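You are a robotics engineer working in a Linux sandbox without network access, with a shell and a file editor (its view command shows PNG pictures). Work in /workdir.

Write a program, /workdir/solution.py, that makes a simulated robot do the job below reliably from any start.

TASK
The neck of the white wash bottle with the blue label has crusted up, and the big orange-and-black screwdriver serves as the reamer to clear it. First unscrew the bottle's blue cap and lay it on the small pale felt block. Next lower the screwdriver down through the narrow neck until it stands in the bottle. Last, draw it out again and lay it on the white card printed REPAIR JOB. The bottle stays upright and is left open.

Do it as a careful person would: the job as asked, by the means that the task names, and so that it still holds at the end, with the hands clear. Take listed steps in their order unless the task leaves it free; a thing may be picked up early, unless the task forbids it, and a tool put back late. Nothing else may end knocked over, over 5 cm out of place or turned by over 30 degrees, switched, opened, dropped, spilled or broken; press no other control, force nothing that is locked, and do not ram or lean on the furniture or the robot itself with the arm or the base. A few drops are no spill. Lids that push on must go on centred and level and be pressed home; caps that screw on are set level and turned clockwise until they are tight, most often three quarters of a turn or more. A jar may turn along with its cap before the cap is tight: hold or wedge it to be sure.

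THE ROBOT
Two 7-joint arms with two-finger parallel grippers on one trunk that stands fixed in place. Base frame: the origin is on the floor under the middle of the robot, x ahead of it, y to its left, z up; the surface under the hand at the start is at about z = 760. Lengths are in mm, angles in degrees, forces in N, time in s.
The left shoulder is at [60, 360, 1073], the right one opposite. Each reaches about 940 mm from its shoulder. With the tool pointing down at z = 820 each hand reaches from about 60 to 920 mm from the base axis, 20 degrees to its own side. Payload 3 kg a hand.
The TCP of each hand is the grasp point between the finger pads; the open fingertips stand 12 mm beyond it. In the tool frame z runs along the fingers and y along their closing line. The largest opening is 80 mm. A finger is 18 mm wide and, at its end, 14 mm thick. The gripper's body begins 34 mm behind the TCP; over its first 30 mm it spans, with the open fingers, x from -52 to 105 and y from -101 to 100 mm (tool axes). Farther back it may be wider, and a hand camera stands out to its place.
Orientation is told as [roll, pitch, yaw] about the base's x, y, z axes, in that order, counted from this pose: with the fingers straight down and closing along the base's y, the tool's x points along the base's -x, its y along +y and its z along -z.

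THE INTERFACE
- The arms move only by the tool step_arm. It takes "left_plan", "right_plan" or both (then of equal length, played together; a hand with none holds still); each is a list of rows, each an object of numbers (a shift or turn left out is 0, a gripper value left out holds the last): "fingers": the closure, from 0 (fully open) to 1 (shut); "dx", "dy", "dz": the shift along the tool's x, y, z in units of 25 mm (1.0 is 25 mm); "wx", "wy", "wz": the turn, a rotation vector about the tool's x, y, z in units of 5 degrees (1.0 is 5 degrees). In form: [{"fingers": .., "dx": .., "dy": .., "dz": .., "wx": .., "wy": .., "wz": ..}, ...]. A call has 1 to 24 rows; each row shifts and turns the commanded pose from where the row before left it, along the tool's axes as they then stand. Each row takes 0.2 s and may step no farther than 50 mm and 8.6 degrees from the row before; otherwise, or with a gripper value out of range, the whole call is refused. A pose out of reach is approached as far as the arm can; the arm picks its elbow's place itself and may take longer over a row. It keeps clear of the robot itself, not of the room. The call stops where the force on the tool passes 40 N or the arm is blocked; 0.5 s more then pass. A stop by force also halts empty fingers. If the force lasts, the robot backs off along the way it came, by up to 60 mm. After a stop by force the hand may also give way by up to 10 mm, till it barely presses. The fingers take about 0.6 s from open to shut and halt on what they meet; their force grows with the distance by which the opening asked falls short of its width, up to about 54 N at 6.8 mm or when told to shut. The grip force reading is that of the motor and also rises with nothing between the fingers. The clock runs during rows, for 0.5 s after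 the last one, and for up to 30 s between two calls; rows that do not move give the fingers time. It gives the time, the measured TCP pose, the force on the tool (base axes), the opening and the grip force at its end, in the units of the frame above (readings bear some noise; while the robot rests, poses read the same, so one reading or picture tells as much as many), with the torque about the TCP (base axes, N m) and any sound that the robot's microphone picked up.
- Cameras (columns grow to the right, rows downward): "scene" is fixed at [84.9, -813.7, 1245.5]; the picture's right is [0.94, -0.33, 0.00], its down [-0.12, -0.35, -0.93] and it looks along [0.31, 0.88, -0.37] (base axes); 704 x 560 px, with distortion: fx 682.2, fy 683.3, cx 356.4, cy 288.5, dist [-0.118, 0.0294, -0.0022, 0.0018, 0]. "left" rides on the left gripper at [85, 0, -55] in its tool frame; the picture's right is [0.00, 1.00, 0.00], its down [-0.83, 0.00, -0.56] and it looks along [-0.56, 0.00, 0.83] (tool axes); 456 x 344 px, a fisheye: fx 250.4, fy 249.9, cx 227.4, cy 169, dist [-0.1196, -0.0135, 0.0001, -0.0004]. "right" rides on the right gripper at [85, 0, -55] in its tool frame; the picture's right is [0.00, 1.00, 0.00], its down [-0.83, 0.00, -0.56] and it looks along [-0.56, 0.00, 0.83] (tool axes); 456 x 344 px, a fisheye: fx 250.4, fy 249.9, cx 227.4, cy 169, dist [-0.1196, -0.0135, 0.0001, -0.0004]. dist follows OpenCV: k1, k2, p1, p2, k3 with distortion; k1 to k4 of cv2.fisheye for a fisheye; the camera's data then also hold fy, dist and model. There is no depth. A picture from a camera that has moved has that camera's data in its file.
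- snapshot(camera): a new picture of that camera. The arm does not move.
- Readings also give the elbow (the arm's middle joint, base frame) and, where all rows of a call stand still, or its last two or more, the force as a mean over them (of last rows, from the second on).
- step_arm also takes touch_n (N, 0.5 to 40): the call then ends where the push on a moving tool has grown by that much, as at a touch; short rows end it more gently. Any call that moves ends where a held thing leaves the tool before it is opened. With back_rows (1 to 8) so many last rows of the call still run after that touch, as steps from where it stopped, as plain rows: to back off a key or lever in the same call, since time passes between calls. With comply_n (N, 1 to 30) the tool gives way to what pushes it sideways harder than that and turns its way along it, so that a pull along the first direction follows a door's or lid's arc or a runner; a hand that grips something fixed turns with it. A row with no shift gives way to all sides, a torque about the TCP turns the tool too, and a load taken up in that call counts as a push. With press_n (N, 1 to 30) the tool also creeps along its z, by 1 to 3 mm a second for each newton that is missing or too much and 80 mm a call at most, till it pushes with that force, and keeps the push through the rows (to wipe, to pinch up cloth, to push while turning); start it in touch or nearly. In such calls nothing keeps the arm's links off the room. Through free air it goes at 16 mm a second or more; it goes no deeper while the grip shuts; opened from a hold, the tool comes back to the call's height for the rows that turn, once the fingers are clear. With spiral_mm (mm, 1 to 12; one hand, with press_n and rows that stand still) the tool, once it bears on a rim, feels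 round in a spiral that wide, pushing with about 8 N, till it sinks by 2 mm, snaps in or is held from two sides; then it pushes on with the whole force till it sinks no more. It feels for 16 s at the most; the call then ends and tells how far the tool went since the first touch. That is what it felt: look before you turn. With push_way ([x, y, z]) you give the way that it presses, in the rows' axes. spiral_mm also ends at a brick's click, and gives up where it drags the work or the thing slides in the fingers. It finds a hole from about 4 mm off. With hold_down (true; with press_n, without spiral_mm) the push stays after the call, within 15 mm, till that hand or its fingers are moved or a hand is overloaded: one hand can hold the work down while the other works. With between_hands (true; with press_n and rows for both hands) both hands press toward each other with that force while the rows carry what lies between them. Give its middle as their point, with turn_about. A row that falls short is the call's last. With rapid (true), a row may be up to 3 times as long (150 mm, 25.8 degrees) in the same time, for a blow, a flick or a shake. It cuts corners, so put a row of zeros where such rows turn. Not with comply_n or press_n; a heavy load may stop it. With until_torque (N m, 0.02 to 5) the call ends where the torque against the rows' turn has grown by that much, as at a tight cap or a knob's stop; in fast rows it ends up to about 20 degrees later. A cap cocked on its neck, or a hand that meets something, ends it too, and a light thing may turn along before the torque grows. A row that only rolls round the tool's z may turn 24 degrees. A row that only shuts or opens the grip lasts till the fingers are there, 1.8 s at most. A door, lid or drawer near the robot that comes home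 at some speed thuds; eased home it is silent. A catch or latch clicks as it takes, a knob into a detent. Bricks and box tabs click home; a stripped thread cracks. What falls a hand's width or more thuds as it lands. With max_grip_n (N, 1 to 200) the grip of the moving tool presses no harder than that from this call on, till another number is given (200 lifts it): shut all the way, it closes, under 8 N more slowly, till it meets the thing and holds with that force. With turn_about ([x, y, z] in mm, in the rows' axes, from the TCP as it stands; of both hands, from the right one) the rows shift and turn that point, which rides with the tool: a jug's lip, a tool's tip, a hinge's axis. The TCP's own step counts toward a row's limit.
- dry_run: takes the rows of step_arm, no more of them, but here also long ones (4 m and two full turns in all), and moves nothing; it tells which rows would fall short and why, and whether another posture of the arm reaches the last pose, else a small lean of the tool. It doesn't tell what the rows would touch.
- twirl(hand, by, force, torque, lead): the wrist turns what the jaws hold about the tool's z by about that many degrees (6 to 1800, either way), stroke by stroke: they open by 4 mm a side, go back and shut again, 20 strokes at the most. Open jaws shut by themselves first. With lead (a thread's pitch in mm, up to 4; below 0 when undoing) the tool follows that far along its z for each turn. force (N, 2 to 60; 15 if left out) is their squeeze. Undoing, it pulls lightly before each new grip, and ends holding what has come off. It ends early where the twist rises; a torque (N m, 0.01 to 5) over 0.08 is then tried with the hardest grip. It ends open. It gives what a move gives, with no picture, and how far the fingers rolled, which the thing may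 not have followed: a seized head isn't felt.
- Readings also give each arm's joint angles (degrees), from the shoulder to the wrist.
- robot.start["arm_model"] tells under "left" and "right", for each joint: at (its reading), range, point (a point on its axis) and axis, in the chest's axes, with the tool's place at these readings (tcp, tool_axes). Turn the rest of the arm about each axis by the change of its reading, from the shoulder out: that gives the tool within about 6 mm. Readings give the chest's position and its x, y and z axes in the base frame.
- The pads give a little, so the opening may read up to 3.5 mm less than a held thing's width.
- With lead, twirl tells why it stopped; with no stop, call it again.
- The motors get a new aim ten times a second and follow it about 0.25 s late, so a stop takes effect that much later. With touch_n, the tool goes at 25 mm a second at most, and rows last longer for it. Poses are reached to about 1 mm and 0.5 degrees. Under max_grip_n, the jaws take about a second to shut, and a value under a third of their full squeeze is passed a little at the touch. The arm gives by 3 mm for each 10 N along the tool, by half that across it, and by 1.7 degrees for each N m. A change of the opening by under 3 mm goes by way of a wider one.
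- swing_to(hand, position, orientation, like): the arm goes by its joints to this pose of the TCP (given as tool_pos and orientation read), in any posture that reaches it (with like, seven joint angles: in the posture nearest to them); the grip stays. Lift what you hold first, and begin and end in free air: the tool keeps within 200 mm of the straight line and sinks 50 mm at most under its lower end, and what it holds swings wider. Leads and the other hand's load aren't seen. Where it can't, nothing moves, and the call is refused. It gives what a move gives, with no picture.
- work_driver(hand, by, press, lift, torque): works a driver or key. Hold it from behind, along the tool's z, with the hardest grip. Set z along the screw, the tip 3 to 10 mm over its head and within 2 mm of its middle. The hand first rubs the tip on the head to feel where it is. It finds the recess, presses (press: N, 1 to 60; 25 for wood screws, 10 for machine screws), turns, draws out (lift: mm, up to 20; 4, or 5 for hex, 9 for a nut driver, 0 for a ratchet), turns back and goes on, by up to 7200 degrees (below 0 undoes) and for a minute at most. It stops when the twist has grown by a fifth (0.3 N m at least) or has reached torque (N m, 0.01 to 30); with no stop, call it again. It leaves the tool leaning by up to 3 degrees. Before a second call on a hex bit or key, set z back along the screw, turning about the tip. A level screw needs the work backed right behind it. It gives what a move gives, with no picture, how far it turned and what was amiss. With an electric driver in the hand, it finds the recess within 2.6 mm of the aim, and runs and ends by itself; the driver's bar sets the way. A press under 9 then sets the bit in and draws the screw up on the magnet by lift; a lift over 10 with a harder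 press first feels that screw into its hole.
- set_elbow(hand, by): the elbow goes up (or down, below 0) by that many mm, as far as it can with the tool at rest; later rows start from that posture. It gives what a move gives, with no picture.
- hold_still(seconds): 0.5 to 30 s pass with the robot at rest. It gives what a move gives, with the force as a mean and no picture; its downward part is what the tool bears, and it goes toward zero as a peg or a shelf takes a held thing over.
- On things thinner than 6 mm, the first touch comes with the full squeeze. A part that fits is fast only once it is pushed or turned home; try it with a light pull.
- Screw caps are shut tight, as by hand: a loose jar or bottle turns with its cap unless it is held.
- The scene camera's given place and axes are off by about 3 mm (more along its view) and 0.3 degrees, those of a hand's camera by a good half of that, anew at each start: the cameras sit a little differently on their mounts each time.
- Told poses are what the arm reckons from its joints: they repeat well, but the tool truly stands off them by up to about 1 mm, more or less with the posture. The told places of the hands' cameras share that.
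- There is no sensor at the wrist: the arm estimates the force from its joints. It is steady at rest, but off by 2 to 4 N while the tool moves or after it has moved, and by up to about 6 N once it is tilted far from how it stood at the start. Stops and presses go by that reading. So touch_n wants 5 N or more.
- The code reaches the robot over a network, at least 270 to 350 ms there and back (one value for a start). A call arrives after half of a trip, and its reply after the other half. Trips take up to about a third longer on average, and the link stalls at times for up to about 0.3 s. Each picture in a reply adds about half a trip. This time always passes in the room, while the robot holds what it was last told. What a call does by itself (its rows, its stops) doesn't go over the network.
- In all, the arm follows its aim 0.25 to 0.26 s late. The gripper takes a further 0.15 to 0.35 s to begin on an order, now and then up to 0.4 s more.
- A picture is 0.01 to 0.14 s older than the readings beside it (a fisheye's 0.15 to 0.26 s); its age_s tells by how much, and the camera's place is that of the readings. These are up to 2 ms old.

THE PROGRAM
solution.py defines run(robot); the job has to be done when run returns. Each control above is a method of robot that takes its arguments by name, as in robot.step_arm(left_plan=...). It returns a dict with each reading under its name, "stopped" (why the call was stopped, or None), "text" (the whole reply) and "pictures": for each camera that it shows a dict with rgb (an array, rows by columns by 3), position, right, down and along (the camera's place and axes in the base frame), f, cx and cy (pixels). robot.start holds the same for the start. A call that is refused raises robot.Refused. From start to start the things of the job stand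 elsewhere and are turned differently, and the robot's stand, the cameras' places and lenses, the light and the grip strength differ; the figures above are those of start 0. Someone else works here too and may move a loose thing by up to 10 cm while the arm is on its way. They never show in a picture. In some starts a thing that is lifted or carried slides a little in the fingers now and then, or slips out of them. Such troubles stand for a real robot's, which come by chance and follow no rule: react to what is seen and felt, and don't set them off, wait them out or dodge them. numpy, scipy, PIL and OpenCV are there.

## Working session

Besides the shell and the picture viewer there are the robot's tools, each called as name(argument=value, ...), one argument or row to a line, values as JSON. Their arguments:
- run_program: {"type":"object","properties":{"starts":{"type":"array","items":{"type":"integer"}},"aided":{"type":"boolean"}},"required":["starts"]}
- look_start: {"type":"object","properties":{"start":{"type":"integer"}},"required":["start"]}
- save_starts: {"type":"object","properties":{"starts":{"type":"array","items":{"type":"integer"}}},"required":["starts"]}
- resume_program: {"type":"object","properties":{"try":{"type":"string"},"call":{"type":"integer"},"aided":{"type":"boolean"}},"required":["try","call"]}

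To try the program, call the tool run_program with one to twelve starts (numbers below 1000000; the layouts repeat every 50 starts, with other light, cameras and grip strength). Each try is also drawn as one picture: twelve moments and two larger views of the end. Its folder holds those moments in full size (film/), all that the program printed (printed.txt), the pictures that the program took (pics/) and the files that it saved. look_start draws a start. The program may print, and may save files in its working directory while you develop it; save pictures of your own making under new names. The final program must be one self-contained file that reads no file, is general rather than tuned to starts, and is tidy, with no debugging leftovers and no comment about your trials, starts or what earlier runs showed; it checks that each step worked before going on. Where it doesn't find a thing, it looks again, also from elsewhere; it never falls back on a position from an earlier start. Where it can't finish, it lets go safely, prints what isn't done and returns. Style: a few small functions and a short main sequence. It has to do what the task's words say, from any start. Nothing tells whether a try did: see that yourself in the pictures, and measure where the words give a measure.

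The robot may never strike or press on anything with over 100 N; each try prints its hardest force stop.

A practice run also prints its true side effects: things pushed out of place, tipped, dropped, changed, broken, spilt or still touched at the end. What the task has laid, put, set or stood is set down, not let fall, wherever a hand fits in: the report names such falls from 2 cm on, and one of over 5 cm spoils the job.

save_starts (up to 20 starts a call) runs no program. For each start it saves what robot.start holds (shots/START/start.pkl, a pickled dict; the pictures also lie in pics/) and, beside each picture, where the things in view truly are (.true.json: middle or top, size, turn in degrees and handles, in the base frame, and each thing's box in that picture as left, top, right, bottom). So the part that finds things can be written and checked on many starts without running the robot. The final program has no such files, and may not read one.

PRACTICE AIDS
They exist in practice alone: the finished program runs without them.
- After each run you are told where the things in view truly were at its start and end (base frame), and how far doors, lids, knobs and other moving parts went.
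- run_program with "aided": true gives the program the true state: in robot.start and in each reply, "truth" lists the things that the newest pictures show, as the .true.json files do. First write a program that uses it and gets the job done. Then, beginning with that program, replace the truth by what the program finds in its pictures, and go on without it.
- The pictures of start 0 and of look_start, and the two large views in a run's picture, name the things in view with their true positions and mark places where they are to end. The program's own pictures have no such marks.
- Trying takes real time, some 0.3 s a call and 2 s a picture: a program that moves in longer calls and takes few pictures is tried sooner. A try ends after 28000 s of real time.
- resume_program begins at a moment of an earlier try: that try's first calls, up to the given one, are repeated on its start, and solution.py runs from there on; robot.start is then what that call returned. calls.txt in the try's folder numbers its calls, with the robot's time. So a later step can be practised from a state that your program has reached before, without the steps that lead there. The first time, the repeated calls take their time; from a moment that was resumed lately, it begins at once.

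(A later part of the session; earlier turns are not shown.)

View /workdir/dev/o1.png

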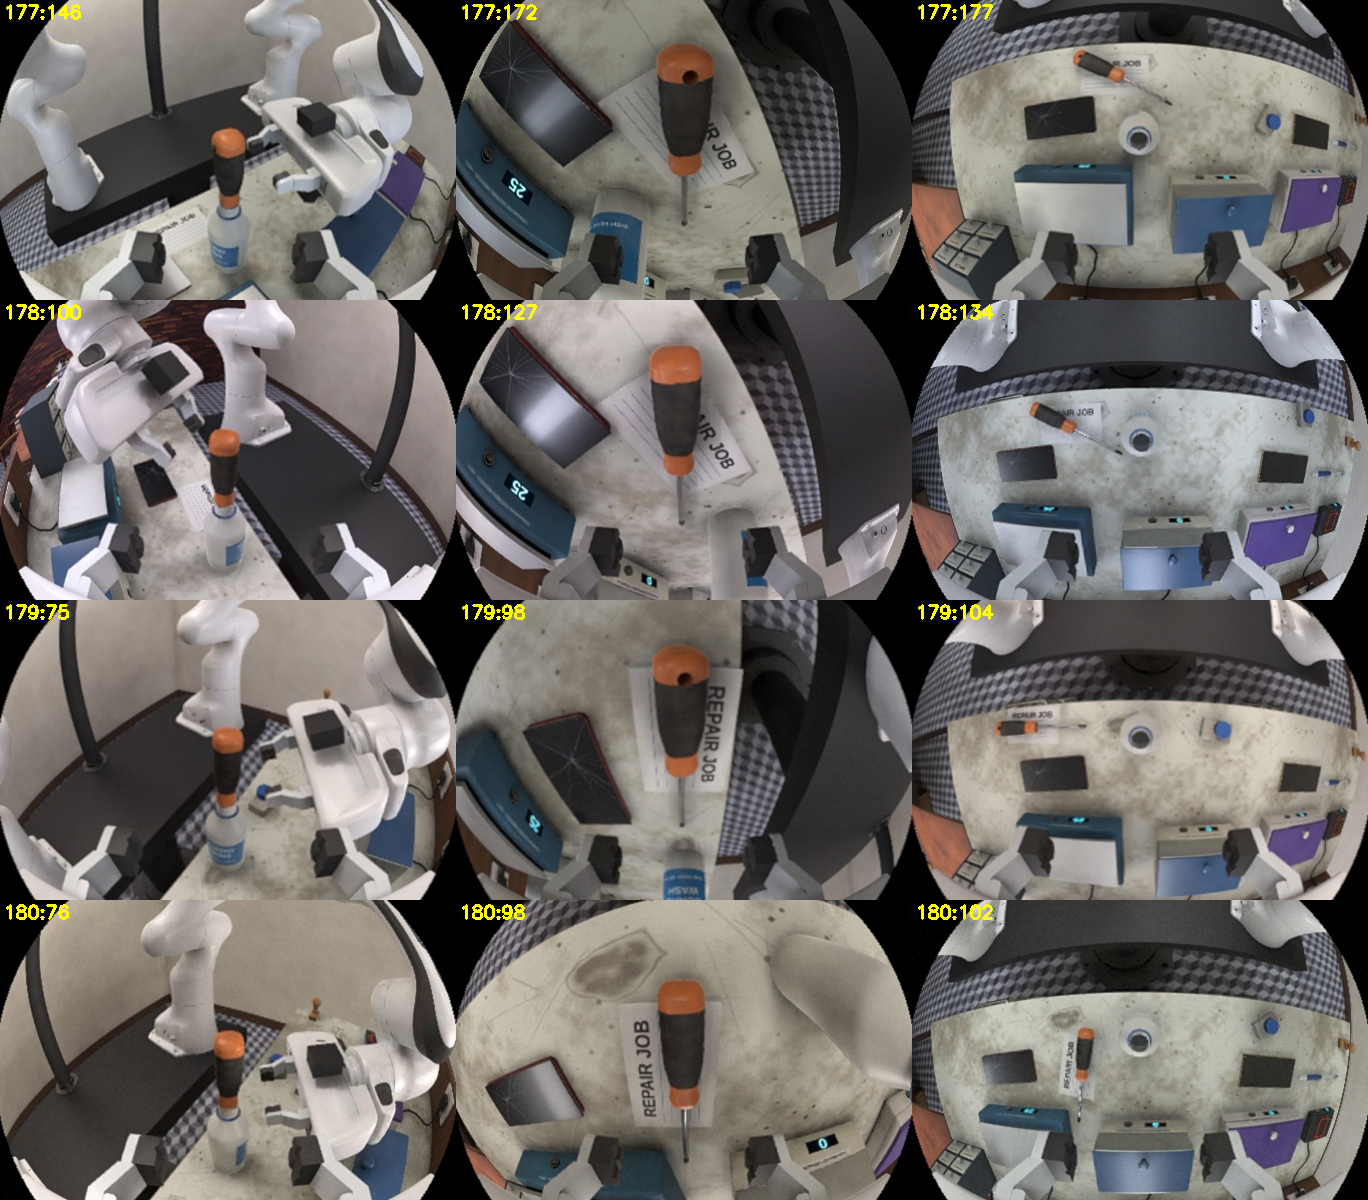

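View /workdir/dev/o2.png

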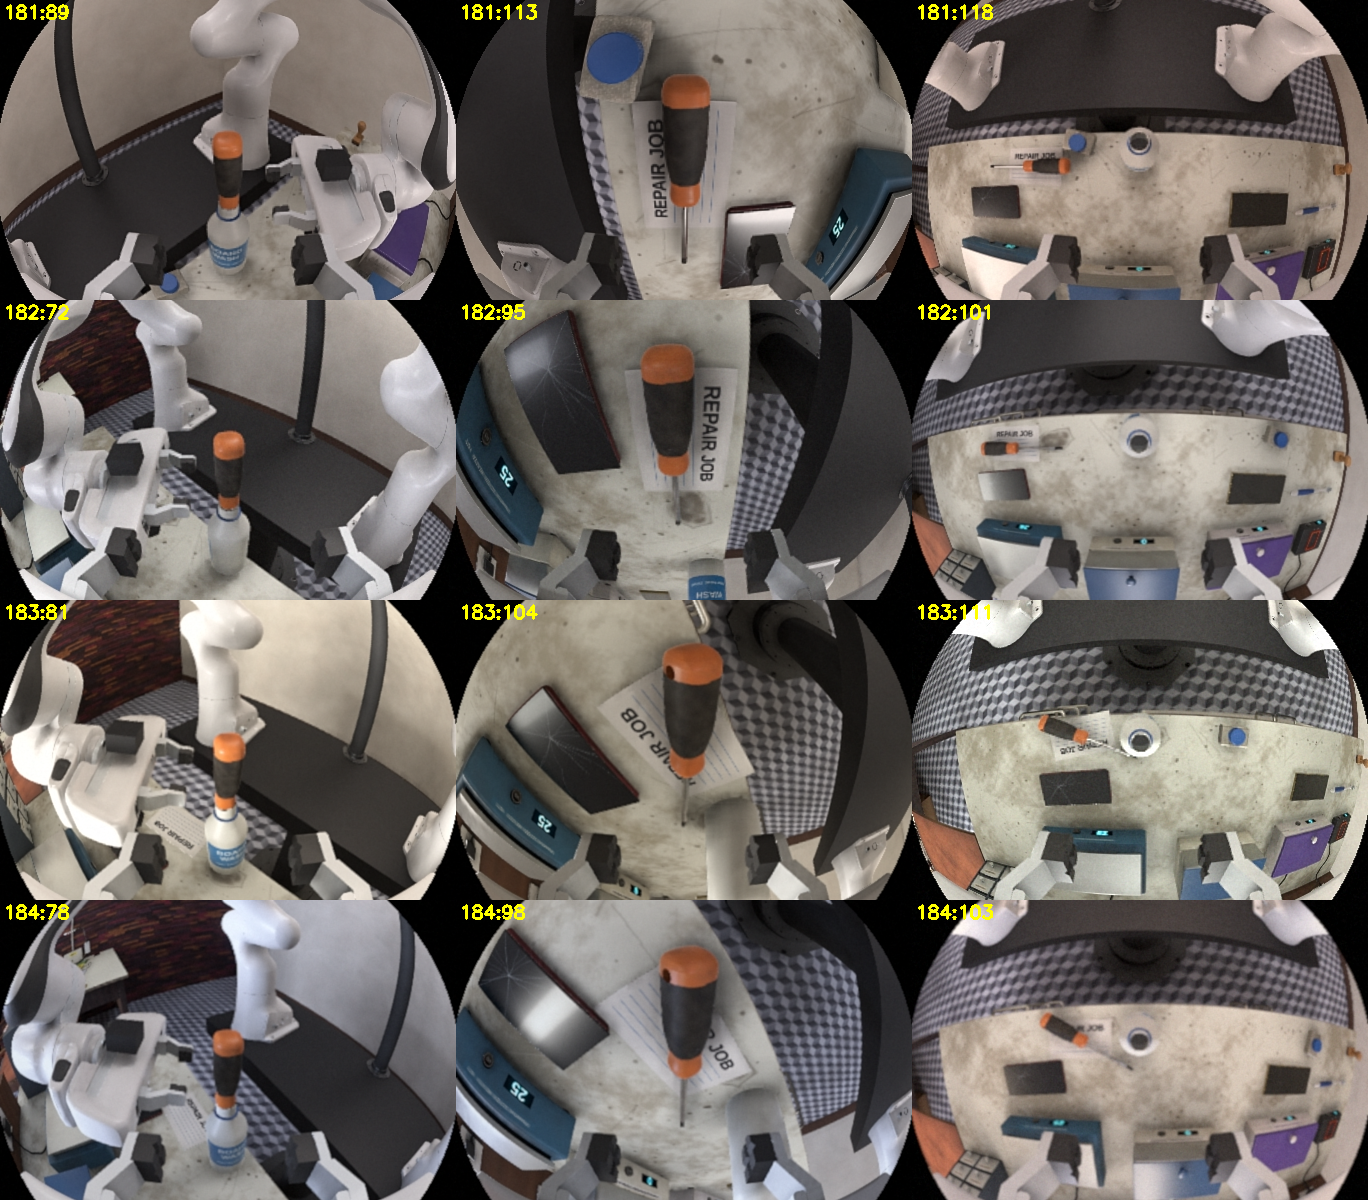

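View /workdir/dev/o3.png

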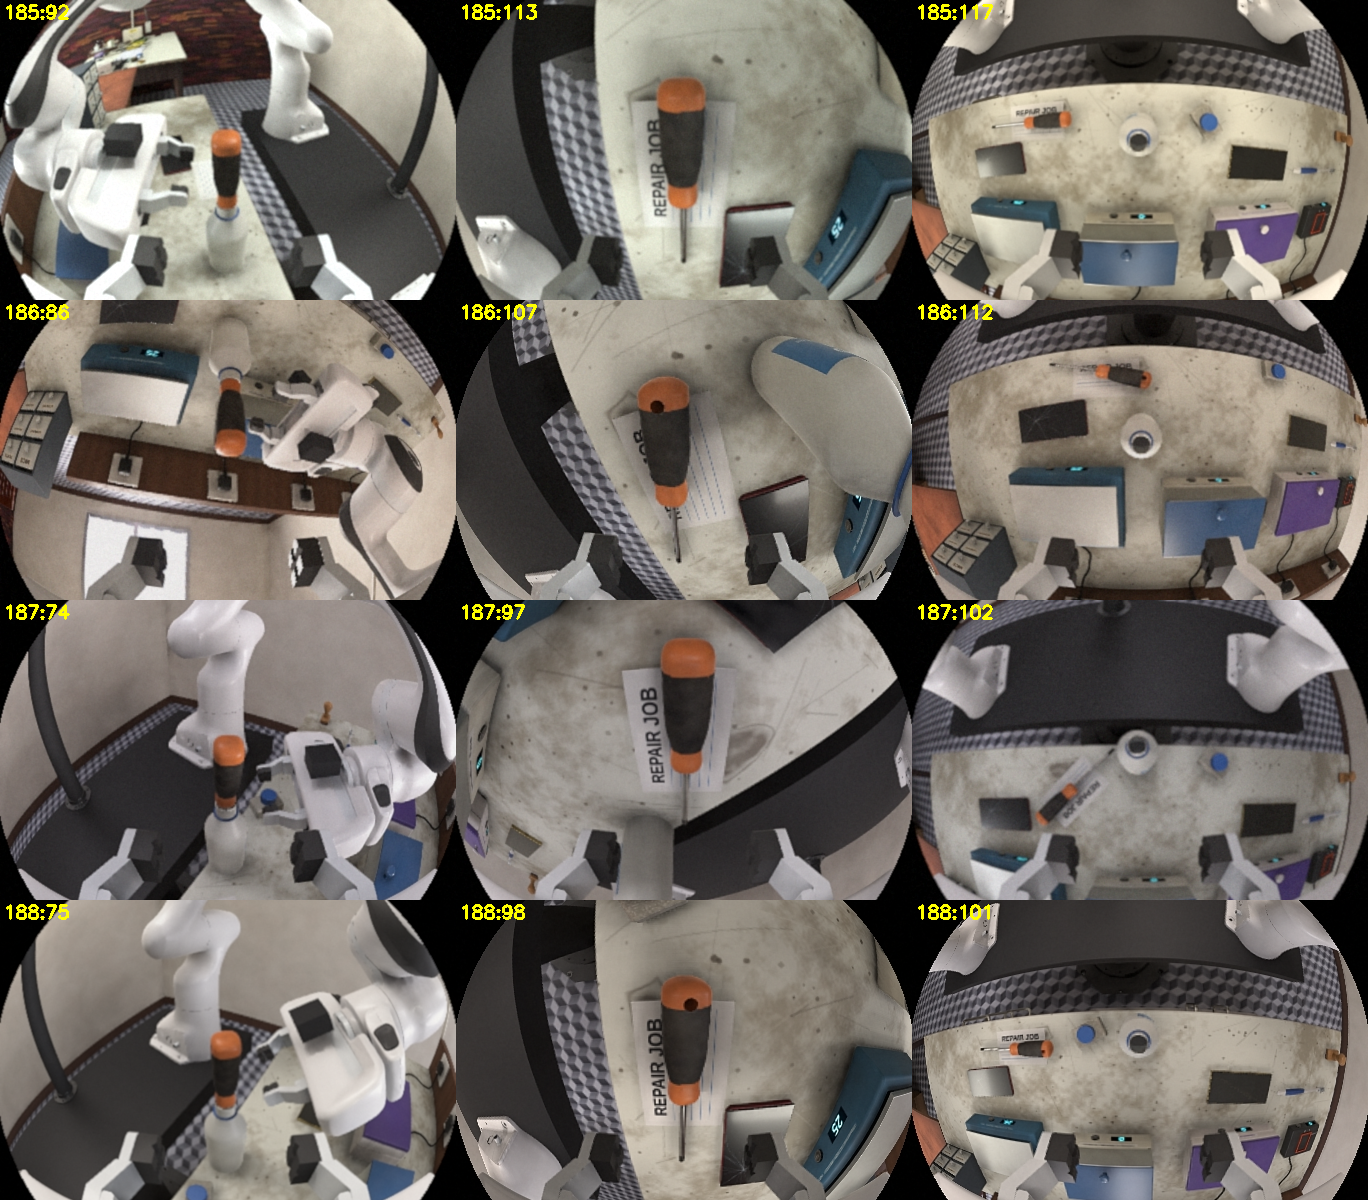

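run_program(
  starts=[200,201,202,203,204,205,206,207,208,209,210,211],
  aided=false,
)

```text
start 200: the program ran to its end; ended at 261 s after 115 calls; force stops 0; side effects: none; picture: runs/041_start200/film.png
truly, at the start (base frame, mm): board wash bottle middle [381.0, -119.0, 839.0], turned 82.0 degrees; felt polishing block middle [374.0, 111.0, 772.0], turned 75.0 degrees; cross screwdriver middle [305.0, 18.0, 775.0], turned 171.0 degrees; wash bottle top [381.0, -119.0, 764.0], turned 82.0 degrees; index card middle [285.0, -170.0, 761.0], turned 90.0 degrees; mics drawer middle [677.0, -493.0, 944.0], slid to 0.0 (shut 0.0, open 95.0); ports drawer middle [677.0, -576.0, 944.0], slid to 0.0 (shut 0.0, open 95.0); cameras drawer middle [677.0, -493.0, 866.0], slid to 0.0 (shut 0.0, open 95.0); blue bottle cap middle [381.0, -119.0, 913.0], turned 82.0 degrees; grey spares cabinet middle [682.0, -535.0, 880.0], turned 90.0 degrees; speakers drawer middle [677.0, -576.0, 866.0], slid to 0.0 (shut 0.0, open 95.0); ultrasonic bath lid middle [529.0, 20.0, 883.0], turned to -0.0 degrees (shut 0.0, open 105.0); blue screen heater middle [530.0, -250.0, 800.0], turned 90.0 degrees; screws drawer middle [677.0, -493.0, 788.0], slid to 0.0 (shut 0.0, open 95.0); buzzers drawer middle [677.0, -576.0, 788.0], slid to 0.0 (shut 0.0, open 95.0); blue screen heater plug middle [773.0, -250.0, 860.0], turned -90.0 degrees
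truly, at the end (base frame, mm): board wash bottle middle [381.0, -119.0, 839.0], turned 82.0 degrees; felt polishing block middle [374.0, 111.0, 772.0], turned 75.0 degrees; cross screwdriver middle [301.0, -174.0, 778.0], turned 3.0 degrees; wash bottle top [381.0, -119.0, 764.0], turned 82.0 degrees; index card middle [285.0, -170.0, 761.0], turned 90.0 degrees; mics drawer middle [677.0, -493.0, 944.0], slid to 0.0 (shut 0.0, open 95.0); ports drawer middle [677.0, -576.0, 944.0], slid to 0.0 (shut 0.0, open 95.0)
truly, parts that move: mics drawer slides from 0 (shut) to 95 (open) mm: 0 at the start, 0 to 0 on the way, 0 at the end; ports drawer slides from 0 (shut) to 95 (open) mm: 0 at the start, 0 to 0 on the way, 0 at the end; cameras drawer slides from 0 (shut) to 95 (open) mm: 0 at the start, 0 to 0 on the way, 0 at the end; speakers drawer slides from 0 (shut) to 95 (open) mm: 0 at the start, 0 to 0 on the way, 0 at the end; ultrasonic bath lid turns from 0 (shut) to 105 (open) degrees: -0 at the start, -0 to -0 on the way, -0 at the end; screws drawer slides from 0 (shut) to 95 (open) mm: 0 at the start, 0 to 0 on the way, 0 at the end; buzzers drawer slides from 0 (shut) to 95 (open) mm: 0 at the start, 0 to 0 on the way, 0 at the end; ultrasonic bath key slides from 0 (shut) to 2 (open) mm: -0 at the start, -0 to -0 on the way, -0 at the end
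Done.

start 201: the program ran to its end; ended at 211 s after 103 calls; force stops 0; side effects: none; picture: runs/041_start201/film.png
truly, at the start (base frame, mm): board wash bottle middle [394.0, 60.0, 839.0], turned -179.0 degrees; felt polishing block middle [372.0, 166.0, 772.0], turned -103.0 degrees; cross screwdriver middle [470.0, 100.0, 775.0], turned 90.0 degrees; wash bottle top [394.0, 60.0, 764.0], turned -179.0 degrees; index card middle [438.0, -102.0, 761.0], turned -106.0 degrees; blue screen heater middle [630.0, -250.0, 800.0], turned 90.0 degrees; screen heater key middle [553.0, -280.0, 788.0], slid to -0.0 (shut 0.0, open 2.0); blue bottle cap middle [394.0, 60.0, 913.0], turned -179.0 degrees; cracked screen middle [465.0, -280.0, 768.0], turned 94.0 degrees; red broken phone middle [465.0, -280.0, 763.0], turned 94.0 degrees; ultrasonic bath lid middle [629.0, 20.0, 883.0], turned to -0.0 degrees (shut 0.0, open 105.0); curing box lid middle [630.0, 290.0, 836.0], turned to -0.0 degrees (shut 0.0, open 105.0); ultrasonic bath key middle [576.0, -10.0, 787.0], slid to -0.0 (shut 0.0, open 2.0); curing box key middle [566.0, 260.0, 785.0], slid to -0.0 (shut 0.0, open 2.0); clear glass guard middle [475.0, 300.0, 769.0], turned 87.0 degrees; steel ultrasonic bath middle [630.0, 20.0, 820.0], turned 90.0 degrees
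truly, at the end (base frame, mm): board wash bottle middle [393.0, 60.0, 839.0], turned -178.0 degrees; felt polishing block middle [372.0, 166.0, 772.0], turned -103.0 degrees; cross screwdriver middle [442.0, -84.0, 775.0], turned 77.0 degrees; wash bottle top [393.0, 60.0, 764.0], turned -178.0 degrees; index card middle [438.0, -102.0, 761.0], turned -106.0 degrees; mics drawer middle [777.0, -494.0, 944.0], slid to 0.0 (shut 0.0, open 95.0)
truly, parts that move: screen heater key slides from 0 (shut) to 2 (open) mm: -0 at the start, -0 to -0 on the way, -0 at the end; ultrasonic bath lid turns from 0 (shut) to 105 (open) degrees: -0 at the start, -0 to -0 on the way, -0 at the end; curing box lid turns from 0 (shut) to 105 (open) degrees: -0 at the start, -0 to -0 on the way, -0 at the end; ultrasonic bath key slides from 0 (shut) to 2 (open) mm: -0 at the start, -0 to -0 on the way, -0 at the end; curing box key slides from 0 (shut) to 2 (open) mm: -0 at the start, -0 to -0 on the way, -0 at the end; mics drawer slides from 0 (shut) to 95 (open) mm: 0 at the start, 0 to 0 on the way, 0 at the end; battery charger key slides from 0 (shut) to 2 (open) mm: -0 at the start, -0 to -0 on the way, -0 at the end; right cupboard door turns from 0 (shut) to 100 (open) degrees: 0 at the start, 0 to 0 on the way, 0 at the end
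Done.

start 202: the program ran to its end; ended at 308 s after 139 calls; force stops 0; side effects: none; picture: runs/041_start202/film.png
truly, at the start (base frame, mm): board wash bottle middle [327.0, 142.0, 839.0], turned 144.0 degrees; felt polishing block middle [329.0, 328.0, 772.0], turned 22.0 degrees; cross screwdriver middle [420.0, 200.0, 775.0], turned 90.0 degrees; wash bottle top [327.0, 142.0, 764.0], turned 144.0 degrees; index card middle [331.0, -3.0, 761.0], turned -82.0 degrees; blue bottle cap middle [327.0, 142.0, 913.0], turned 144.0 degrees; curing box lid middle [580.0, 390.0, 836.0], turned to -0.0 degrees (shut 0.0, open 105.0); ultrasonic bath lid middle [579.0, 120.0, 883.0], turned to -0.0 degrees (shut 0.0, open 105.0); clear glass guard middle [425.0, 400.0, 769.0], turned 87.0 degrees; curing box key middle [516.0, 360.0, 785.0], slid to -0.0 (shut 0.0, open 2.0); gold phone middle [425.0, 400.0, 764.0], turned 87.0 degrees; ultrasonic bath key middle [526.0, 90.0, 787.0], slid to -0.0 (shut 0.0, open 2.0); screen heater key middle [503.0, -180.0, 788.0], slid to -0.0 (shut 0.0, open 2.0); cracked screen middle [415.0, -180.0, 768.0], turned 94.0 degrees; white UV curing box middle [580.0, 390.0, 794.0], turned 90.0 degrees; blue screen heater middle [580.0, -150.0, 800.0], turned 90.0 degrees
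truly, at the end (base frame, mm): board wash bottle middle [328.0, 141.0, 839.0], turned 144.0 degrees; felt polishing block middle [329.0, 328.0, 772.0], turned 22.0 degrees; cross screwdriver middle [327.0, -5.0, 775.0], turned 100.0 degrees; wash bottle top [328.0, 141.0, 764.0], turned 144.0 degrees; index card middle [331.0, -3.0, 761.0], turned -83.0 degrees; ports drawer middle [727.0, -477.0, 944.0], slid to 0.0 (shut 0.0, open 95.0); mics drawer middle [727.0, -394.0, 944.0], slid to 0.0 (shut 0.0, open 95.0)
truly, parts that move: curing box lid turns from 0 (shut) to 105 (open) degrees: -0 at the start, -0 to -0 on the way, -0 at the end; ultrasonic bath lid turns from 0 (shut) to 105 (open) degrees: -0 at the start, -0 to -0 on the way, -0 at the end; curing box key slides from 0 (shut) to 2 (open) mm: -0 at the start, -0 to -0 on the way, -0 at the end; ultrasonic bath key slides from 0 (shut) to 2 (open) mm: -0 at the start, -0 to -0 on the way, -0 at the end; screen heater key slides from 0 (shut) to 2 (open) mm: -0 at the start, -0 to -0 on the way, -0 at the end; battery charger key slides from 0 (shut) to 2 (open) mm: -0 at the start, -0 to -0 on the way, -0 at the end; ports drawer slides from 0 (shut) to 95 (open) mm: 0 at the start, 0 to 0 on the way, 0 at the end; mics drawer slides from 0 (shut) to 95 (open) mm: 0 at the start, 0 to 0 on the way, 0 at the end
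While trying to stand the screwdriver in the bottle: the left hand did not get its grip.
Done.

start 203: the program ran to its end; ended at 208 s after 92 calls; force stops 0; side effects: none; picture: runs/041_start203/film.png
truly, at the start (base frame, mm): board wash bottle middle [348.0, 156.0, 839.0], turned -127.0 degrees; felt polishing block middle [307.0, 338.0, 772.0], turned -7.0 degrees; cross screwdriver middle [420.0, 150.0, 775.0], turned 90.0 degrees; wash bottle top [348.0, 156.0, 764.0], turned -127.0 degrees; index card middle [313.0, -41.0, 761.0], turned 96.0 degrees; ultrasonic bath lid middle [579.0, 70.0, 883.0], turned to -0.0 degrees (shut 0.0, open 105.0); curing box lid middle [580.0, 340.0, 836.0], turned to -0.0 degrees (shut 0.0, open 105.0); steel ultrasonic bath middle [580.0, 70.0, 820.0], turned 90.0 degrees; ultrasonic bath key middle [526.0, 40.0, 787.0], slid to -0.0 (shut 0.0, open 2.0); blue bottle cap middle [348.0, 156.0, 913.0], turned -127.0 degrees; white UV curing box middle [580.0, 340.0, 794.0], turned 90.0 degrees; curing box key middle [516.0, 310.0, 785.0], slid to -0.0 (shut 0.0, open 2.0); blue screen heater middle [580.0, -200.0, 800.0], turned 90.0 degrees; battery charger key middle [533.0, 550.0, 782.0], slid to -0.0 (shut 0.0, open 2.0); clear glass guard middle [425.0, 350.0, 769.0], turned 87.0 degrees; steel ultrasonic bath plug middle [823.0, 70.0, 860.0], turned -90.0 degrees
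truly, at the end (base frame, mm): board wash bottle middle [348.0, 156.0, 839.0], turned -127.0 degrees; felt polishing block middle [307.0, 338.0, 772.0], turned -7.0 degrees; cross screwdriver middle [314.0, -60.0, 777.0], turned -88.0 degrees; wash bottle top [348.0, 156.0, 764.0], turned -127.0 degrees; index card middle [313.0, -41.0, 761.0], turned 96.0 degrees; mics drawer middle [727.0, -443.0, 944.0], slid to 0.0 (shut 0.0, open 95.0); ports drawer middle [727.0, -526.0, 944.0], slid to 0.0 (shut 0.0, open 95.0)
truly, parts that move: ultrasonic bath lid turns from 0 (shut) to 105 (open) degrees: -0 at the start, -0 to -0 on the way, -0 at the end; curing box lid turns from 0 (shut) to 105 (open) degrees: -0 at the start, -0 to -0 on the way, -0 at the end; ultrasonic bath key slides from 0 (shut) to 2 (open) mm: -0 at the start, -0 to -0 on the way, -0 at the end; curing box key slides from 0 (shut) to 2 (open) mm: -0 at the start, -0 to -0 on the way, -0 at the end; battery charger key slides from 0 (shut) to 2 (open) mm: -0 at the start, -0 to -0 on the way, -0 at the end; mics drawer slides from 0 (shut) to 95 (open) mm: 0 at the start, 0 to 0 on the way, 0 at the end; ports drawer slides from 0 (shut) to 95 (open) mm: 0 at the start, 0 to 0 on the way, 0 at the end; screen heater key slides from 0 (shut) to 2 (open) mm: -0 at the start, -0 to -0 on the way, -0 at the end
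Done.

start 204: the program ran to its end; ended at 300 s after 140 calls; force stops 0; side effects: none; picture: runs/041_start204/film.png
truly, at the start (base frame, mm): board wash bottle middle [398.0, 76.0, 839.0], turned 103.0 degrees; felt polishing block middle [376.0, -16.0, 772.0], turned 135.0 degrees; cross screwdriver middle [470.0, 150.0, 775.0], turned 90.0 degrees; wash bottle top [398.0, 76.0, 764.0], turned 103.0 degrees; index card middle [385.0, -120.0, 761.0], turned 90.0 degrees; blue bottle cap middle [398.0, 76.0, 913.0], turned 103.0 degrees; ultrasonic bath lid middle [629.0, 70.0, 883.0], turned to -0.0 degrees (shut 0.0, open 105.0); curing box lid middle [630.0, 340.0, 836.0], turned to -0.0 degrees (shut 0.0, open 105.0); curing box key middle [566.0, 310.0, 785.0], slid to -0.0 (shut 0.0, open 2.0); clear glass guard middle [475.0, 350.0, 769.0], turned 87.0 degrees; gold phone middle [475.0, 350.0, 764.0], turned 87.0 degrees; blue screen heater middle [630.0, -200.0, 800.0], turned 90.0 degrees; white UV curing box middle [630.0, 340.0, 794.0], turned 90.0 degrees; screen heater key middle [554.0, -230.0, 788.0], slid to -0.0 (shut 0.0, open 2.0); ultrasonic bath key middle [576.0, 40.0, 787.0], slid to -0.0 (shut 0.0, open 2.0); steel ultrasonic bath middle [630.0, 70.0, 820.0], turned 90.0 degrees
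truly, at the end (base frame, mm): board wash bottle middle [397.0, 76.0, 839.0], turned 104.0 degrees; felt polishing block middle [376.0, -16.0, 772.0], turned 135.0 degrees; cross screwdriver middle [397.0, -105.0, 775.0], turned 62.0 degrees; wash bottle top [397.0, 76.0, 764.0], turned 104.0 degrees; index card middle [385.0, -120.0, 761.0], turned 90.0 degrees; mics drawer middle [777.0, -443.0, 944.0], slid to 0.0 (shut 0.0, open 95.0)
truly, parts that move: ultrasonic bath lid turns from 0 (shut) to 105 (open) degrees: -0 at the start, -0 to -0 on the way, -0 at the end; curing box lid turns from 0 (shut) to 105 (open) degrees: -0 at the start, -0 to -0 on the way, -0 at the end; curing box key slides from 0 (shut) to 2 (open) mm: -0 at the start, -0 to -0 on the way, -0 at the end; screen heater key slides from 0 (shut) to 2 (open) mm: -0 at the start, -0 to -0 on the way, -0 at the end; ultrasonic bath key slides from 0 (shut) to 2 (open) mm: -0 at the start, -0 to -0 on the way, -0 at the end; battery charger key slides from 0 (shut) to 2 (open) mm: -0 at the start, -0 to -0 on the way, -0 at the end; mics drawer slides from 0 (shut) to 95 (open) mm: 0 at the start, 0 to 0 on the way, 0 at the end; cameras drawer slides from 0 (shut) to 95 (open) mm: 0 at the start, 0 to 0 on the way, 0 at the end
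While trying to stand the screwdriver in the bottle: the driver slipped out of the left hand.
Done.

start 205: the program ran to its end; ended at 250 s after 118 calls; force stops 0; side effects: none; picture: runs/041_start205/film.png
truly, at the start (base frame, mm): board wash bottle middle [342.0, 82.0, 839.0], turned -71.0 degrees; felt polishing block middle [297.0, 260.0, 772.0], turned 153.0 degrees; cross screwdriver middle [434.0, 183.0, 775.0], turned -95.0 degrees; wash bottle top [342.0, 82.0, 764.0], turned -71.0 degrees; index card middle [335.0, -70.0, 761.0], turned 90.0 degrees; blue screen heater middle [580.0, -150.0, 800.0], turned 90.0 degrees; curing box lid middle [580.0, 390.0, 836.0], turned to -0.0 degrees (shut 0.0, open 105.0); screen heater key middle [503.0, -180.0, 788.0], slid to -0.0 (shut 0.0, open 2.0); blue bottle cap middle [342.0, 82.0, 913.0], turned -71.0 degrees; ultrasonic bath lid middle [579.0, 120.0, 883.0], turned to -0.0 degrees (shut 0.0, open 105.0); mics drawer middle [727.0, -394.0, 944.0], slid to 0.0 (shut 0.0, open 95.0); cracked screen middle [415.0, -180.0, 768.0], turned 94.0 degrees; curing box key middle [516.0, 360.0, 785.0], slid to -0.0 (shut 0.0, open 2.0); white UV curing box middle [580.0, 390.0, 794.0], turned 90.0 degrees; red broken phone middle [415.0, -180.0, 763.0], turned 94.0 degrees; clear glass guard middle [425.0, 400.0, 769.0], turned 87.0 degrees
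truly, at the end (base frame, mm): board wash bottle middle [346.0, 82.0, 839.0], turned -73.0 degrees; felt polishing block middle [296.0, 260.0, 772.0], turned 153.0 degrees; cross screwdriver middle [327.0, -85.0, 775.0], turned -117.0 degrees; wash bottle top [346.0, 82.0, 764.0], turned -73.0 degrees; index card middle [335.0, -70.0, 761.0], turned 90.0 degrees; ports drawer middle [727.0, -477.0, 944.0], slid to 0.0 (shut 0.0, open 95.0); mics drawer middle [727.0, -394.0, 944.0], slid to 0.0 (shut 0.0, open 95.0)
truly, parts that move: curing box lid turns from 0 (shut) to 105 (open) degrees: -0 at the start, -0 to -0 on the way, -0 at the end; screen heater key slides from 0 (shut) to 2 (open) mm: -0 at the start, -0 to -0 on the way, -0 at the end; ultrasonic bath lid turns from 0 (shut) to 105 (open) degrees: -0 at the start, -0 to -0 on the way, -0 at the end; mics drawer slides from 0 (shut) to 95 (open) mm: 0 at the start, 0 to 0 on the way, 0 at the end; curing box key slides from 0 (shut) to 2 (open) mm: -0 at the start, -0 to -0 on the way, -0 at the end; ports drawer slides from 0 (shut) to 95 (open) mm: 0 at the start, 0 to 0 on the way, 0 at the end; ultrasonic bath key slides from 0 (shut) to 2 (open) mm: -0 at the start, -0 to -0 on the way, -0 at the end; battery charger key slides from 0 (shut) to 2 (open) mm: -0 at the start, -0 to -0 on the way, -0 at the end
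While trying to stand the screwdriver in the bottle: the left hand did not get its grip.
Done.

start 206: the program ran to its end; ended at 251 s after 116 calls; force stops 0; side effects: none; picture: runs/041_start206/film.png
truly, at the start (base frame, mm): board wash bottle middle [733.0, 25.0, 839.0], turned 41.0 degrees; felt polishing block middle [615.0, 235.0, 772.0], turned -140.0 degrees; cross screwdriver middle [720.0, 250.0, 775.0], turned 90.0 degrees; wash bottle top [733.0, 25.0, 764.0], turned 41.0 degrees; index card middle [604.0, -241.0, 761.0], turned -84.0 degrees; blue bottle cap middle [733.0, 25.0, 913.0], turned 41.0 degrees; cracked screen middle [715.0, -130.0, 768.0], turned 94.0 degrees; red broken phone middle [715.0, -130.0, 763.0], turned 94.0 degrees; ultrasonic bath lid middle [879.0, 170.0, 883.0], turned to -0.0 degrees (shut 0.0, open 105.0); ultrasonic bath key middle [826.0, 140.0, 787.0], slid to -0.0 (shut 0.0, open 2.0)
truly, at the end (base frame, mm): board wash bottle middle [734.0, 24.0, 839.0], turned 43.0 degrees; felt polishing block middle [615.0, 235.0, 772.0], turned -140.0 degrees; cross screwdriver middle [608.0, -224.0, 774.0], turned 93.0 degrees; wash bottle top [734.0, 24.0, 764.0], turned 43.0 degrees; index card middle [604.0, -241.0, 761.0], turned -84.0 degrees
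truly, parts that move: ultrasonic bath lid turns from 0 (shut) to 105 (open) degrees: -0 at the start, -0 to -0 on the way, -0 at the end; ultrasonic bath key slides from 0 (shut) to 2 (open) mm: -0 at the start, -0 to -0 on the way, -0 at the end; curing box lid turns from 0 (shut) to 105 (open) degrees: -0 at the start, -0 to -0 on the way, -0 at the end; curing box key slides from 0 (shut) to 2 (open) mm: -0 at the start, -0 to -0 on the way, -0 at the end; screen heater key slides from 0 (shut) to 2 (open) mm: -0 at the start, -0 to -0 on the way, -0 at the end; top bench drawer slides from 0 (shut) to 360 (open) mm: 0 at the start, 0 to 0 on the way, 0 at the end; mics drawer slides from 0 (shut) to 95 (open) mm: 0 at the start, 0 to 0 on the way, 0 at the end; cameras drawer slides from 0 (shut) to 95 (open) mm: 0 at the start, 0 to 0 on the way, 0 at the end
While trying to stand the screwdriver in the bottle: a thing has moved.
Done.

start 207: the program ran to its end; ended at 226 s after 104 calls; force stops 0; side effects: none; picture: runs/041_start207/film.png
truly, at the start (base frame, mm): board wash bottle middle [387.0, 1.0, 839.0], turned -102.0 degrees; felt polishing block middle [401.0, 125.0, 772.0], turned 154.0 degrees; cross screwdriver middle [470.0, 150.0, 775.0], turned 90.0 degrees; wash bottle top [387.0, 1.0, 764.0], turned -102.0 degrees; index card middle [385.0, -120.0, 761.0], turned 90.0 degrees; curing box lid middle [630.0, 340.0, 836.0], turned to -0.0 degrees (shut 0.0, open 105.0); screen heater key middle [553.0, -230.0, 788.0], slid to -0.0 (shut 0.0, open 2.0); blue screen heater middle [630.0, -200.0, 800.0], turned 90.0 degrees; blue bottle cap middle [387.0, 1.0, 913.0], turned -102.0 degrees; cracked screen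 middle [465.0, -230.0, 768.0], turned 94.0 degrees; curing box key middle [566.0, 310.0, 785.0], slid to -0.0 (shut 0.0, open 2.0); red broken phone middle [465.0, -230.0, 763.0], turned 94.0 degrees; ultrasonic bath lid middle [629.0, 70.0, 883.0], turned to -0.0 degrees (shut 0.0, open 105.0); white UV curing box middle [630.0, 340.0, 794.0], turned 90.0 degrees; clear glass guard middle [475.0, 350.0, 769.0], turned 87.0 degrees; gold phone middle [475.0, 350.0, 764.0], turned 87.0 degrees
truly, at the end (base frame, mm): board wash bottle middle [387.0, 1.0, 839.0], turned -103.0 degrees; felt polishing block middle [401.0, 125.0, 772.0], turned 154.0 degrees; cross screwdriver middle [390.0, -104.0, 775.0], turned 67.0 degrees; wash bottle top [387.0, 1.0, 764.0], turned -103.0 degrees; index card middle [385.0, -120.0, 761.0], turned 90.0 degrees; mics drawer middle [777.0, -444.0, 944.0], slid to 0.0 (shut 0.0, open 95.0)
truly, parts that move: curing box lid turns from 0 (shut) to 105 (open) degrees: -0 at the start, -0 to -0 on the way, -0 at the end; screen heater key slides from 0 (shut) to 2 (open) mm: -0 at the start, -0 to -0 on the way, -0 at the end; curing box key slides from 0 (shut) to 2 (open) mm: -0 at the start, -0 to -0 on the way, -0 at the end; ultrasonic bath lid turns from 0 (shut) to 105 (open) degrees: -0 at the start, -0 to -0 on the way, -0 at the end; battery charger key slides from 0 (shut) to 2 (open) mm: -0 at the start, -0 to -0 on the way, -0 at the end; ultrasonic bath key slides from 0 (shut) to 2 (open) mm: -0 at the start, -0 to -0 on the way, -0 at the end; mics drawer slides from 0 (shut) to 95 (open) mm: 0 at the start, 0 to 0 on the way, 0 at the end; top bench drawer slides from 0 (shut) to 360 (open) mm: 0 at the start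, 0 to 0 on the way, 0 at the end
Done.

start 208: the program ran to its end; ended at 299 s after 130 calls; force stops 0; side effects: none; picture: runs/041_start208/film.png
truly, at the start (base frame, mm): board wash bottle middle [466.0, -20.0, 839.0], turned 69.0 degrees; felt polishing block middle [345.0, 365.0, 772.0], turned 77.0 degrees; cross screwdriver middle [454.0, 210.0, 775.0], turned -21.0 degrees; wash bottle top [466.0, -20.0, 764.0], turned 69.0 degrees; index card middle [385.0, -70.0, 761.0], turned 90.0 degrees; blue bottle cap middle [466.0, -20.0, 913.0], turned 68.0 degrees; ultrasonic bath lid middle [629.0, 120.0, 883.0], turned to -0.0 degrees (shut 0.0, open 105.0); blue screen heater middle [630.0, -150.0, 800.0], turned 90.0 degrees; screen heater key middle [553.0, -180.0, 788.0], slid to -0.0 (shut 0.0, open 2.0); cracked screen middle [465.0, -180.0, 768.0], turned 94.0 degrees; mics drawer middle [777.0, -394.0, 944.0], slid to 0.0 (shut 0.0, open 95.0); red broken phone middle [465.0, -180.0, 763.0], turned 94.0 degrees; curing box lid middle [630.0, 390.0, 836.0], turned to -0.0 degrees (shut 0.0, open 105.0); steel ultrasonic bath middle [630.0, 120.0, 820.0], turned 90.0 degrees; ultrasonic bath key middle [576.0, 90.0, 787.0], slid to -0.0 (shut 0.0, open 2.0); curing box key middle [566.0, 360.0, 785.0], slid to -0.0 (shut 0.0, open 2.0)
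truly, at the end (base frame, mm): board wash bottle middle [467.0, -21.0, 839.0], turned 75.0 degrees; felt polishing block middle [345.0, 365.0, 772.0], turned 77.0 degrees; cross screwdriver middle [398.0, -58.0, 774.0], turned 59.0 degrees; wash bottle top [467.0, -21.0, 764.0], turned 75.0 degrees; index card middle [385.0, -69.0, 761.0], turned 90.0 degrees; ports drawer middle [777.0, -477.0, 944.0], slid to 0.0 (shut 0.0, open 95.0)
truly, parts that move: ultrasonic bath lid turns from 0 (shut) to 105 (open) degrees: -0 at the start, -0 to -0 on the way, -0 at the end; screen heater key slides from 0 (shut) to 2 (open) mm: -0 at the start, -0 to -0 on the way, -0 at the end; mics drawer slides from 0 (shut) to 95 (open) mm: 0 at the start, 0 to 0 on the way, 0 at the end; curing box lid turns from 0 (shut) to 105 (open) degrees: -0 at the start, -0 to -0 on the way, -0 at the end; ultrasonic bath key slides from 0 (shut) to 2 (open) mm: -0 at the start, -0 to -0 on the way, -0 at the end; curing box key slides from 0 (shut) to 2 (open) mm: -0 at the start, -0 to -0 on the way, -0 at the end; ports drawer slides from 0 (shut) to 95 (open) mm: 0 at the start, 0 to 0 on the way, 0 at the end; battery charger key slides from 0 (shut) to 2 (open) mm: -0 at the start, -0 to -0 on the way, -0 at the end
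While trying to stand the screwdriver in the bottle: the right hand did not get its grip.
Done.

start 209: the program ran to its end; ended at 224 s after 102 calls; force stops 0; side effects: none; picture: runs/041_start209/film.png
truly, at the start (base frame, mm): board wash bottle middle [398.0, 203.0, 839.0], turned 136.0 degrees; felt polishing block middle [376.0, 384.0, 772.0], turned -122.0 degrees; cross screwdriver middle [470.0, 150.0, 775.0], turned 90.0 degrees; wash bottle top [398.0, 203.0, 764.0], turned 136.0 degrees; index card middle [461.0, -60.0, 761.0], turned -176.0 degrees; blue bottle cap middle [398.0, 203.0, 913.0], turned 136.0 degrees; ultrasonic bath lid middle [629.0, 70.0, 883.0], turned to -0.0 degrees (shut 0.0, open 105.0); steel ultrasonic bath middle [630.0, 70.0, 820.0], turned 90.0 degrees; clear glass guard middle [475.0, 350.0, 769.0], turned 87.0 degrees; gold phone middle [475.0, 350.0, 764.0], turned 87.0 degrees; curing box lid middle [630.0, 340.0, 836.0], turned to -0.0 degrees (shut 0.0, open 105.0); ultrasonic bath key middle [576.0, 40.0, 787.0], slid to -0.0 (shut 0.0, open 2.0); steel ultrasonic bath plug middle [873.0, 70.0, 860.0], turned -90.0 degrees; blue screen heater middle [630.0, -200.0, 800.0], turned 90.0 degrees; white UV curing box middle [630.0, 340.0, 794.0], turned 90.0 degrees; blue screen heater plug middle [873.0, -200.0, 860.0], turned -90.0 degrees
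truly, at the end (base frame, mm): board wash bottle middle [398.0, 203.0, 839.0], turned 136.0 degrees; felt polishing block middle [376.0, 384.0, 772.0], turned -122.0 degrees; cross screwdriver middle [482.0, -59.0, 777.0], turned 0.0 degrees; wash bottle top [398.0, 203.0, 764.0], turned 136.0 degrees; index card middle [461.0, -60.0, 761.0], turned -176.0 degrees
truly, parts that move: ultrasonic bath lid turns from 0 (shut) to 105 (open) degrees: -0 at the start, -0 to -0 on the way, -0 at the end; curing box lid turns from 0 (shut) to 105 (open) degrees: -0 at the start, -0 to -0 on the way, -0 at the end; ultrasonic bath key slides from 0 (shut) to 2 (open) mm: -0 at the start, -0 to -0 on the way, -0 at the end; battery charger key slides from 0 (shut) to 2 (open) mm: -0 at the start, -0 to -0 on the way, -0 at the end; curing box key slides from 0 (shut) to 2 (open) mm: -0 at the start, -0 to -0 on the way, -0 at the end; screen heater key slides from 0 (shut) to 2 (open) mm: -0 at the start, -0 to -0 on the way, -0 at the end; mics drawer slides from 0 (shut) to 95 (open) mm: 0 at the start, 0 to 0 on the way, 0 at the end; cameras drawer slides from 0 (shut) to 95 (open) mm: 0 at the start, 0 to 0 on the way, 0 at the end
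Done.

start 210: the program ran to its end; ended at 299 s after 137 calls; force stops 0; side effects: none; picture: runs/041_start210/film.png
truly, at the start (base frame, mm): board wash bottle middle [385.0, -131.0, 839.0], turned -27.0 degrees; felt polishing block middle [300.0, 325.0, 772.0], turned -5.0 degrees; cross screwdriver middle [392.0, 43.0, 775.0], turned 114.0 degrees; wash bottle top [385.0, -131.0, 764.0], turned -27.0 degrees; index card middle [320.0, -369.0, 761.0], turned 89.0 degrees; ultrasonic bath lid middle [579.0, 20.0, 883.0], turned to -0.0 degrees (shut 0.0, open 105.0); blue bottle cap middle [385.0, -131.0, 913.0], turned -27.0 degrees; cracked screen middle [415.0, -280.0, 768.0], turned 94.0 degrees; red broken phone middle [415.0, -280.0, 763.0], turned 94.0 degrees; steel ultrasonic bath middle [580.0, 20.0, 820.0], turned 90.0 degrees; ultrasonic bath key middle [526.0, -10.0, 787.0], slid to -0.0 (shut 0.0, open 2.0); mics drawer middle [727.0, -493.0, 944.0], slid to 0.0 (shut 0.0, open 95.0); blue screen heater middle [580.0, -250.0, 800.0], turned 90.0 degrees; ports drawer middle [727.0, -576.0, 944.0], slid to 0.0 (shut 0.0, open 95.0); cameras drawer middle [727.0, -493.0, 866.0], slid to 0.0 (shut 0.0, open 95.0); steel ultrasonic bath plug middle [823.0, 20.0, 860.0], turned -90.0 degrees
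truly, at the end (base frame, mm): board wash bottle middle [385.0, -130.0, 839.0], turned -26.0 degrees; felt polishing block middle [300.0, 325.0, 772.0], turned -5.0 degrees; cross screwdriver middle [329.0, -386.0, 778.0], turned -75.0 degrees; wash bottle top [385.0, -130.0, 764.0], turned -26.0 degrees; index card middle [320.0, -370.0, 761.0], turned 89.0 degrees; mics drawer middle [727.0, -493.0, 944.0], slid to 0.0 (shut 0.0, open 95.0); ports drawer middle [727.0, -576.0, 944.0], slid to 0.0 (shut 0.0, open 95.0)
truly, parts that move: ultrasonic bath lid turns from 0 (shut) to 105 (open) degrees: -0 at the start, -0 to -0 on the way, -0 at the end; ultrasonic bath key slides from 0 (shut) to 2 (open) mm: -0 at the start, -0 to -0 on the way, -0 at the end; mics drawer slides from 0 (shut) to 95 (open) mm: 0 at the start, 0 to 0 on the way, 0 at the end; ports drawer slides from 0 (shut) to 95 (open) mm: 0 at the start, 0 to 0 on the way, 0 at the end; cameras drawer slides from 0 (shut) to 95 (open) mm: 0 at the start, 0 to 0 on the way, 0 at the end; curing box lid turns from 0 (shut) to 105 (open) degrees: -0 at the start, -0 to -0 on the way, -0 at the end; curing box key slides from 0 (shut) to 2 (open) mm: -0 at the start, -0 to -0 on the way, -0 at the end; battery charger key slides from 0 (shut) to 2 (open) mm: -0 at the start, -0 to -0 on the way, -0 at the end
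While trying to stand the screwdriver in the bottle: a thing has moved.
Done.

start 211: the program ran to its end; ended at 246 s after 110 calls; force stops 0; side effects: none; picture: runs/041_start211/film.png
truly, at the start (base frame, mm): board wash bottle middle [389.0, -4.0, 839.0], turned -90.0 degrees; felt polishing block middle [305.0, 335.0, 772.0], turned -116.0 degrees; cross screwdriver middle [420.0, 150.0, 775.0], turned 90.0 degrees; wash bottle top [389.0, -4.0, 764.0], turned -90.0 degrees; index card middle [335.0, -120.0, 761.0], turned 90.0 degrees; mics drawer middle [727.0, -444.0, 944.0], slid to 0.0 (shut 0.0, open 95.0); ultrasonic bath lid middle [579.0, 70.0, 883.0], turned to -0.0 degrees (shut 0.0, open 105.0); blue screen heater middle [580.0, -200.0, 800.0], turned 90.0 degrees; blue screen heater plug middle [823.0, -200.0, 860.0], turned -90.0 degrees; curing box lid middle [580.0, 340.0, 836.0], turned to -0.0 degrees (shut 0.0, open 105.0); blue bottle cap middle [389.0, -4.0, 913.0], turned -90.0 degrees; cameras drawer middle [727.0, -444.0, 866.0], slid to 0.0 (shut 0.0, open 95.0); screen heater key middle [503.0, -230.0, 788.0], slid to -0.0 (shut 0.0, open 2.0); ports drawer middle [727.0, -527.0, 944.0], slid to 0.0 (shut 0.0, open 95.0); blue screen heater cord middle [749.0, -192.0, 775.0]; grey spares cabinet middle [732.0, -485.0, 880.0], turned 90.0 degrees
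truly, at the end (base frame, mm): board wash bottle middle [386.0, -5.0, 839.0], turned -86.0 degrees; felt polishing block middle [305.0, 335.0, 772.0], turned -116.0 degrees; cross screwdriver middle [329.0, -139.0, 775.0], turned -90.0 degrees; wash bottle top [386.0, -5.0, 764.0], turned -86.0 degrees; index card middle [335.0, -121.0, 761.0], turned 90.0 degrees; mics drawer middle [727.0, -444.0, 944.0], slid to 0.0 (shut 0.0, open 95.0); ports drawer middle [727.0, -527.0, 944.0], slid to 0.0 (shut 0.0, open 95.0)
truly, parts that move: mics drawer slides from 0 (shut) to 95 (open) mm: 0 at the start, 0 to 0 on the way, 0 at the end; ultrasonic bath lid turns from 0 (shut) to 105 (open) degrees: -0 at the start, -0 to -0 on the way, -0 at the end; curing box lid turns from 0 (shut) to 105 (open) degrees: -0 at the start, -0 to -0 on the way, -0 at the end; cameras drawer slides from 0 (shut) to 95 (open) mm: 0 at the start, 0 to 0 on the way, 0 at the end; screen heater key slides from 0 (shut) to 2 (open) mm: -0 at the start, -0 to -0 on the way, -0 at the end; ports drawer slides from 0 (shut) to 95 (open) mm: 0 at the start, 0 to 0 on the way, 0 at the end; curing box key slides from 0 (shut) to 2 (open) mm: -0 at the start, -0 to -0 on the way, -0 at the end; ultrasonic bath key slides from 0 (shut) to 2 (open) mm: -0 at the start, -0 to -0 on the way, -0 at the end
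Done.
```

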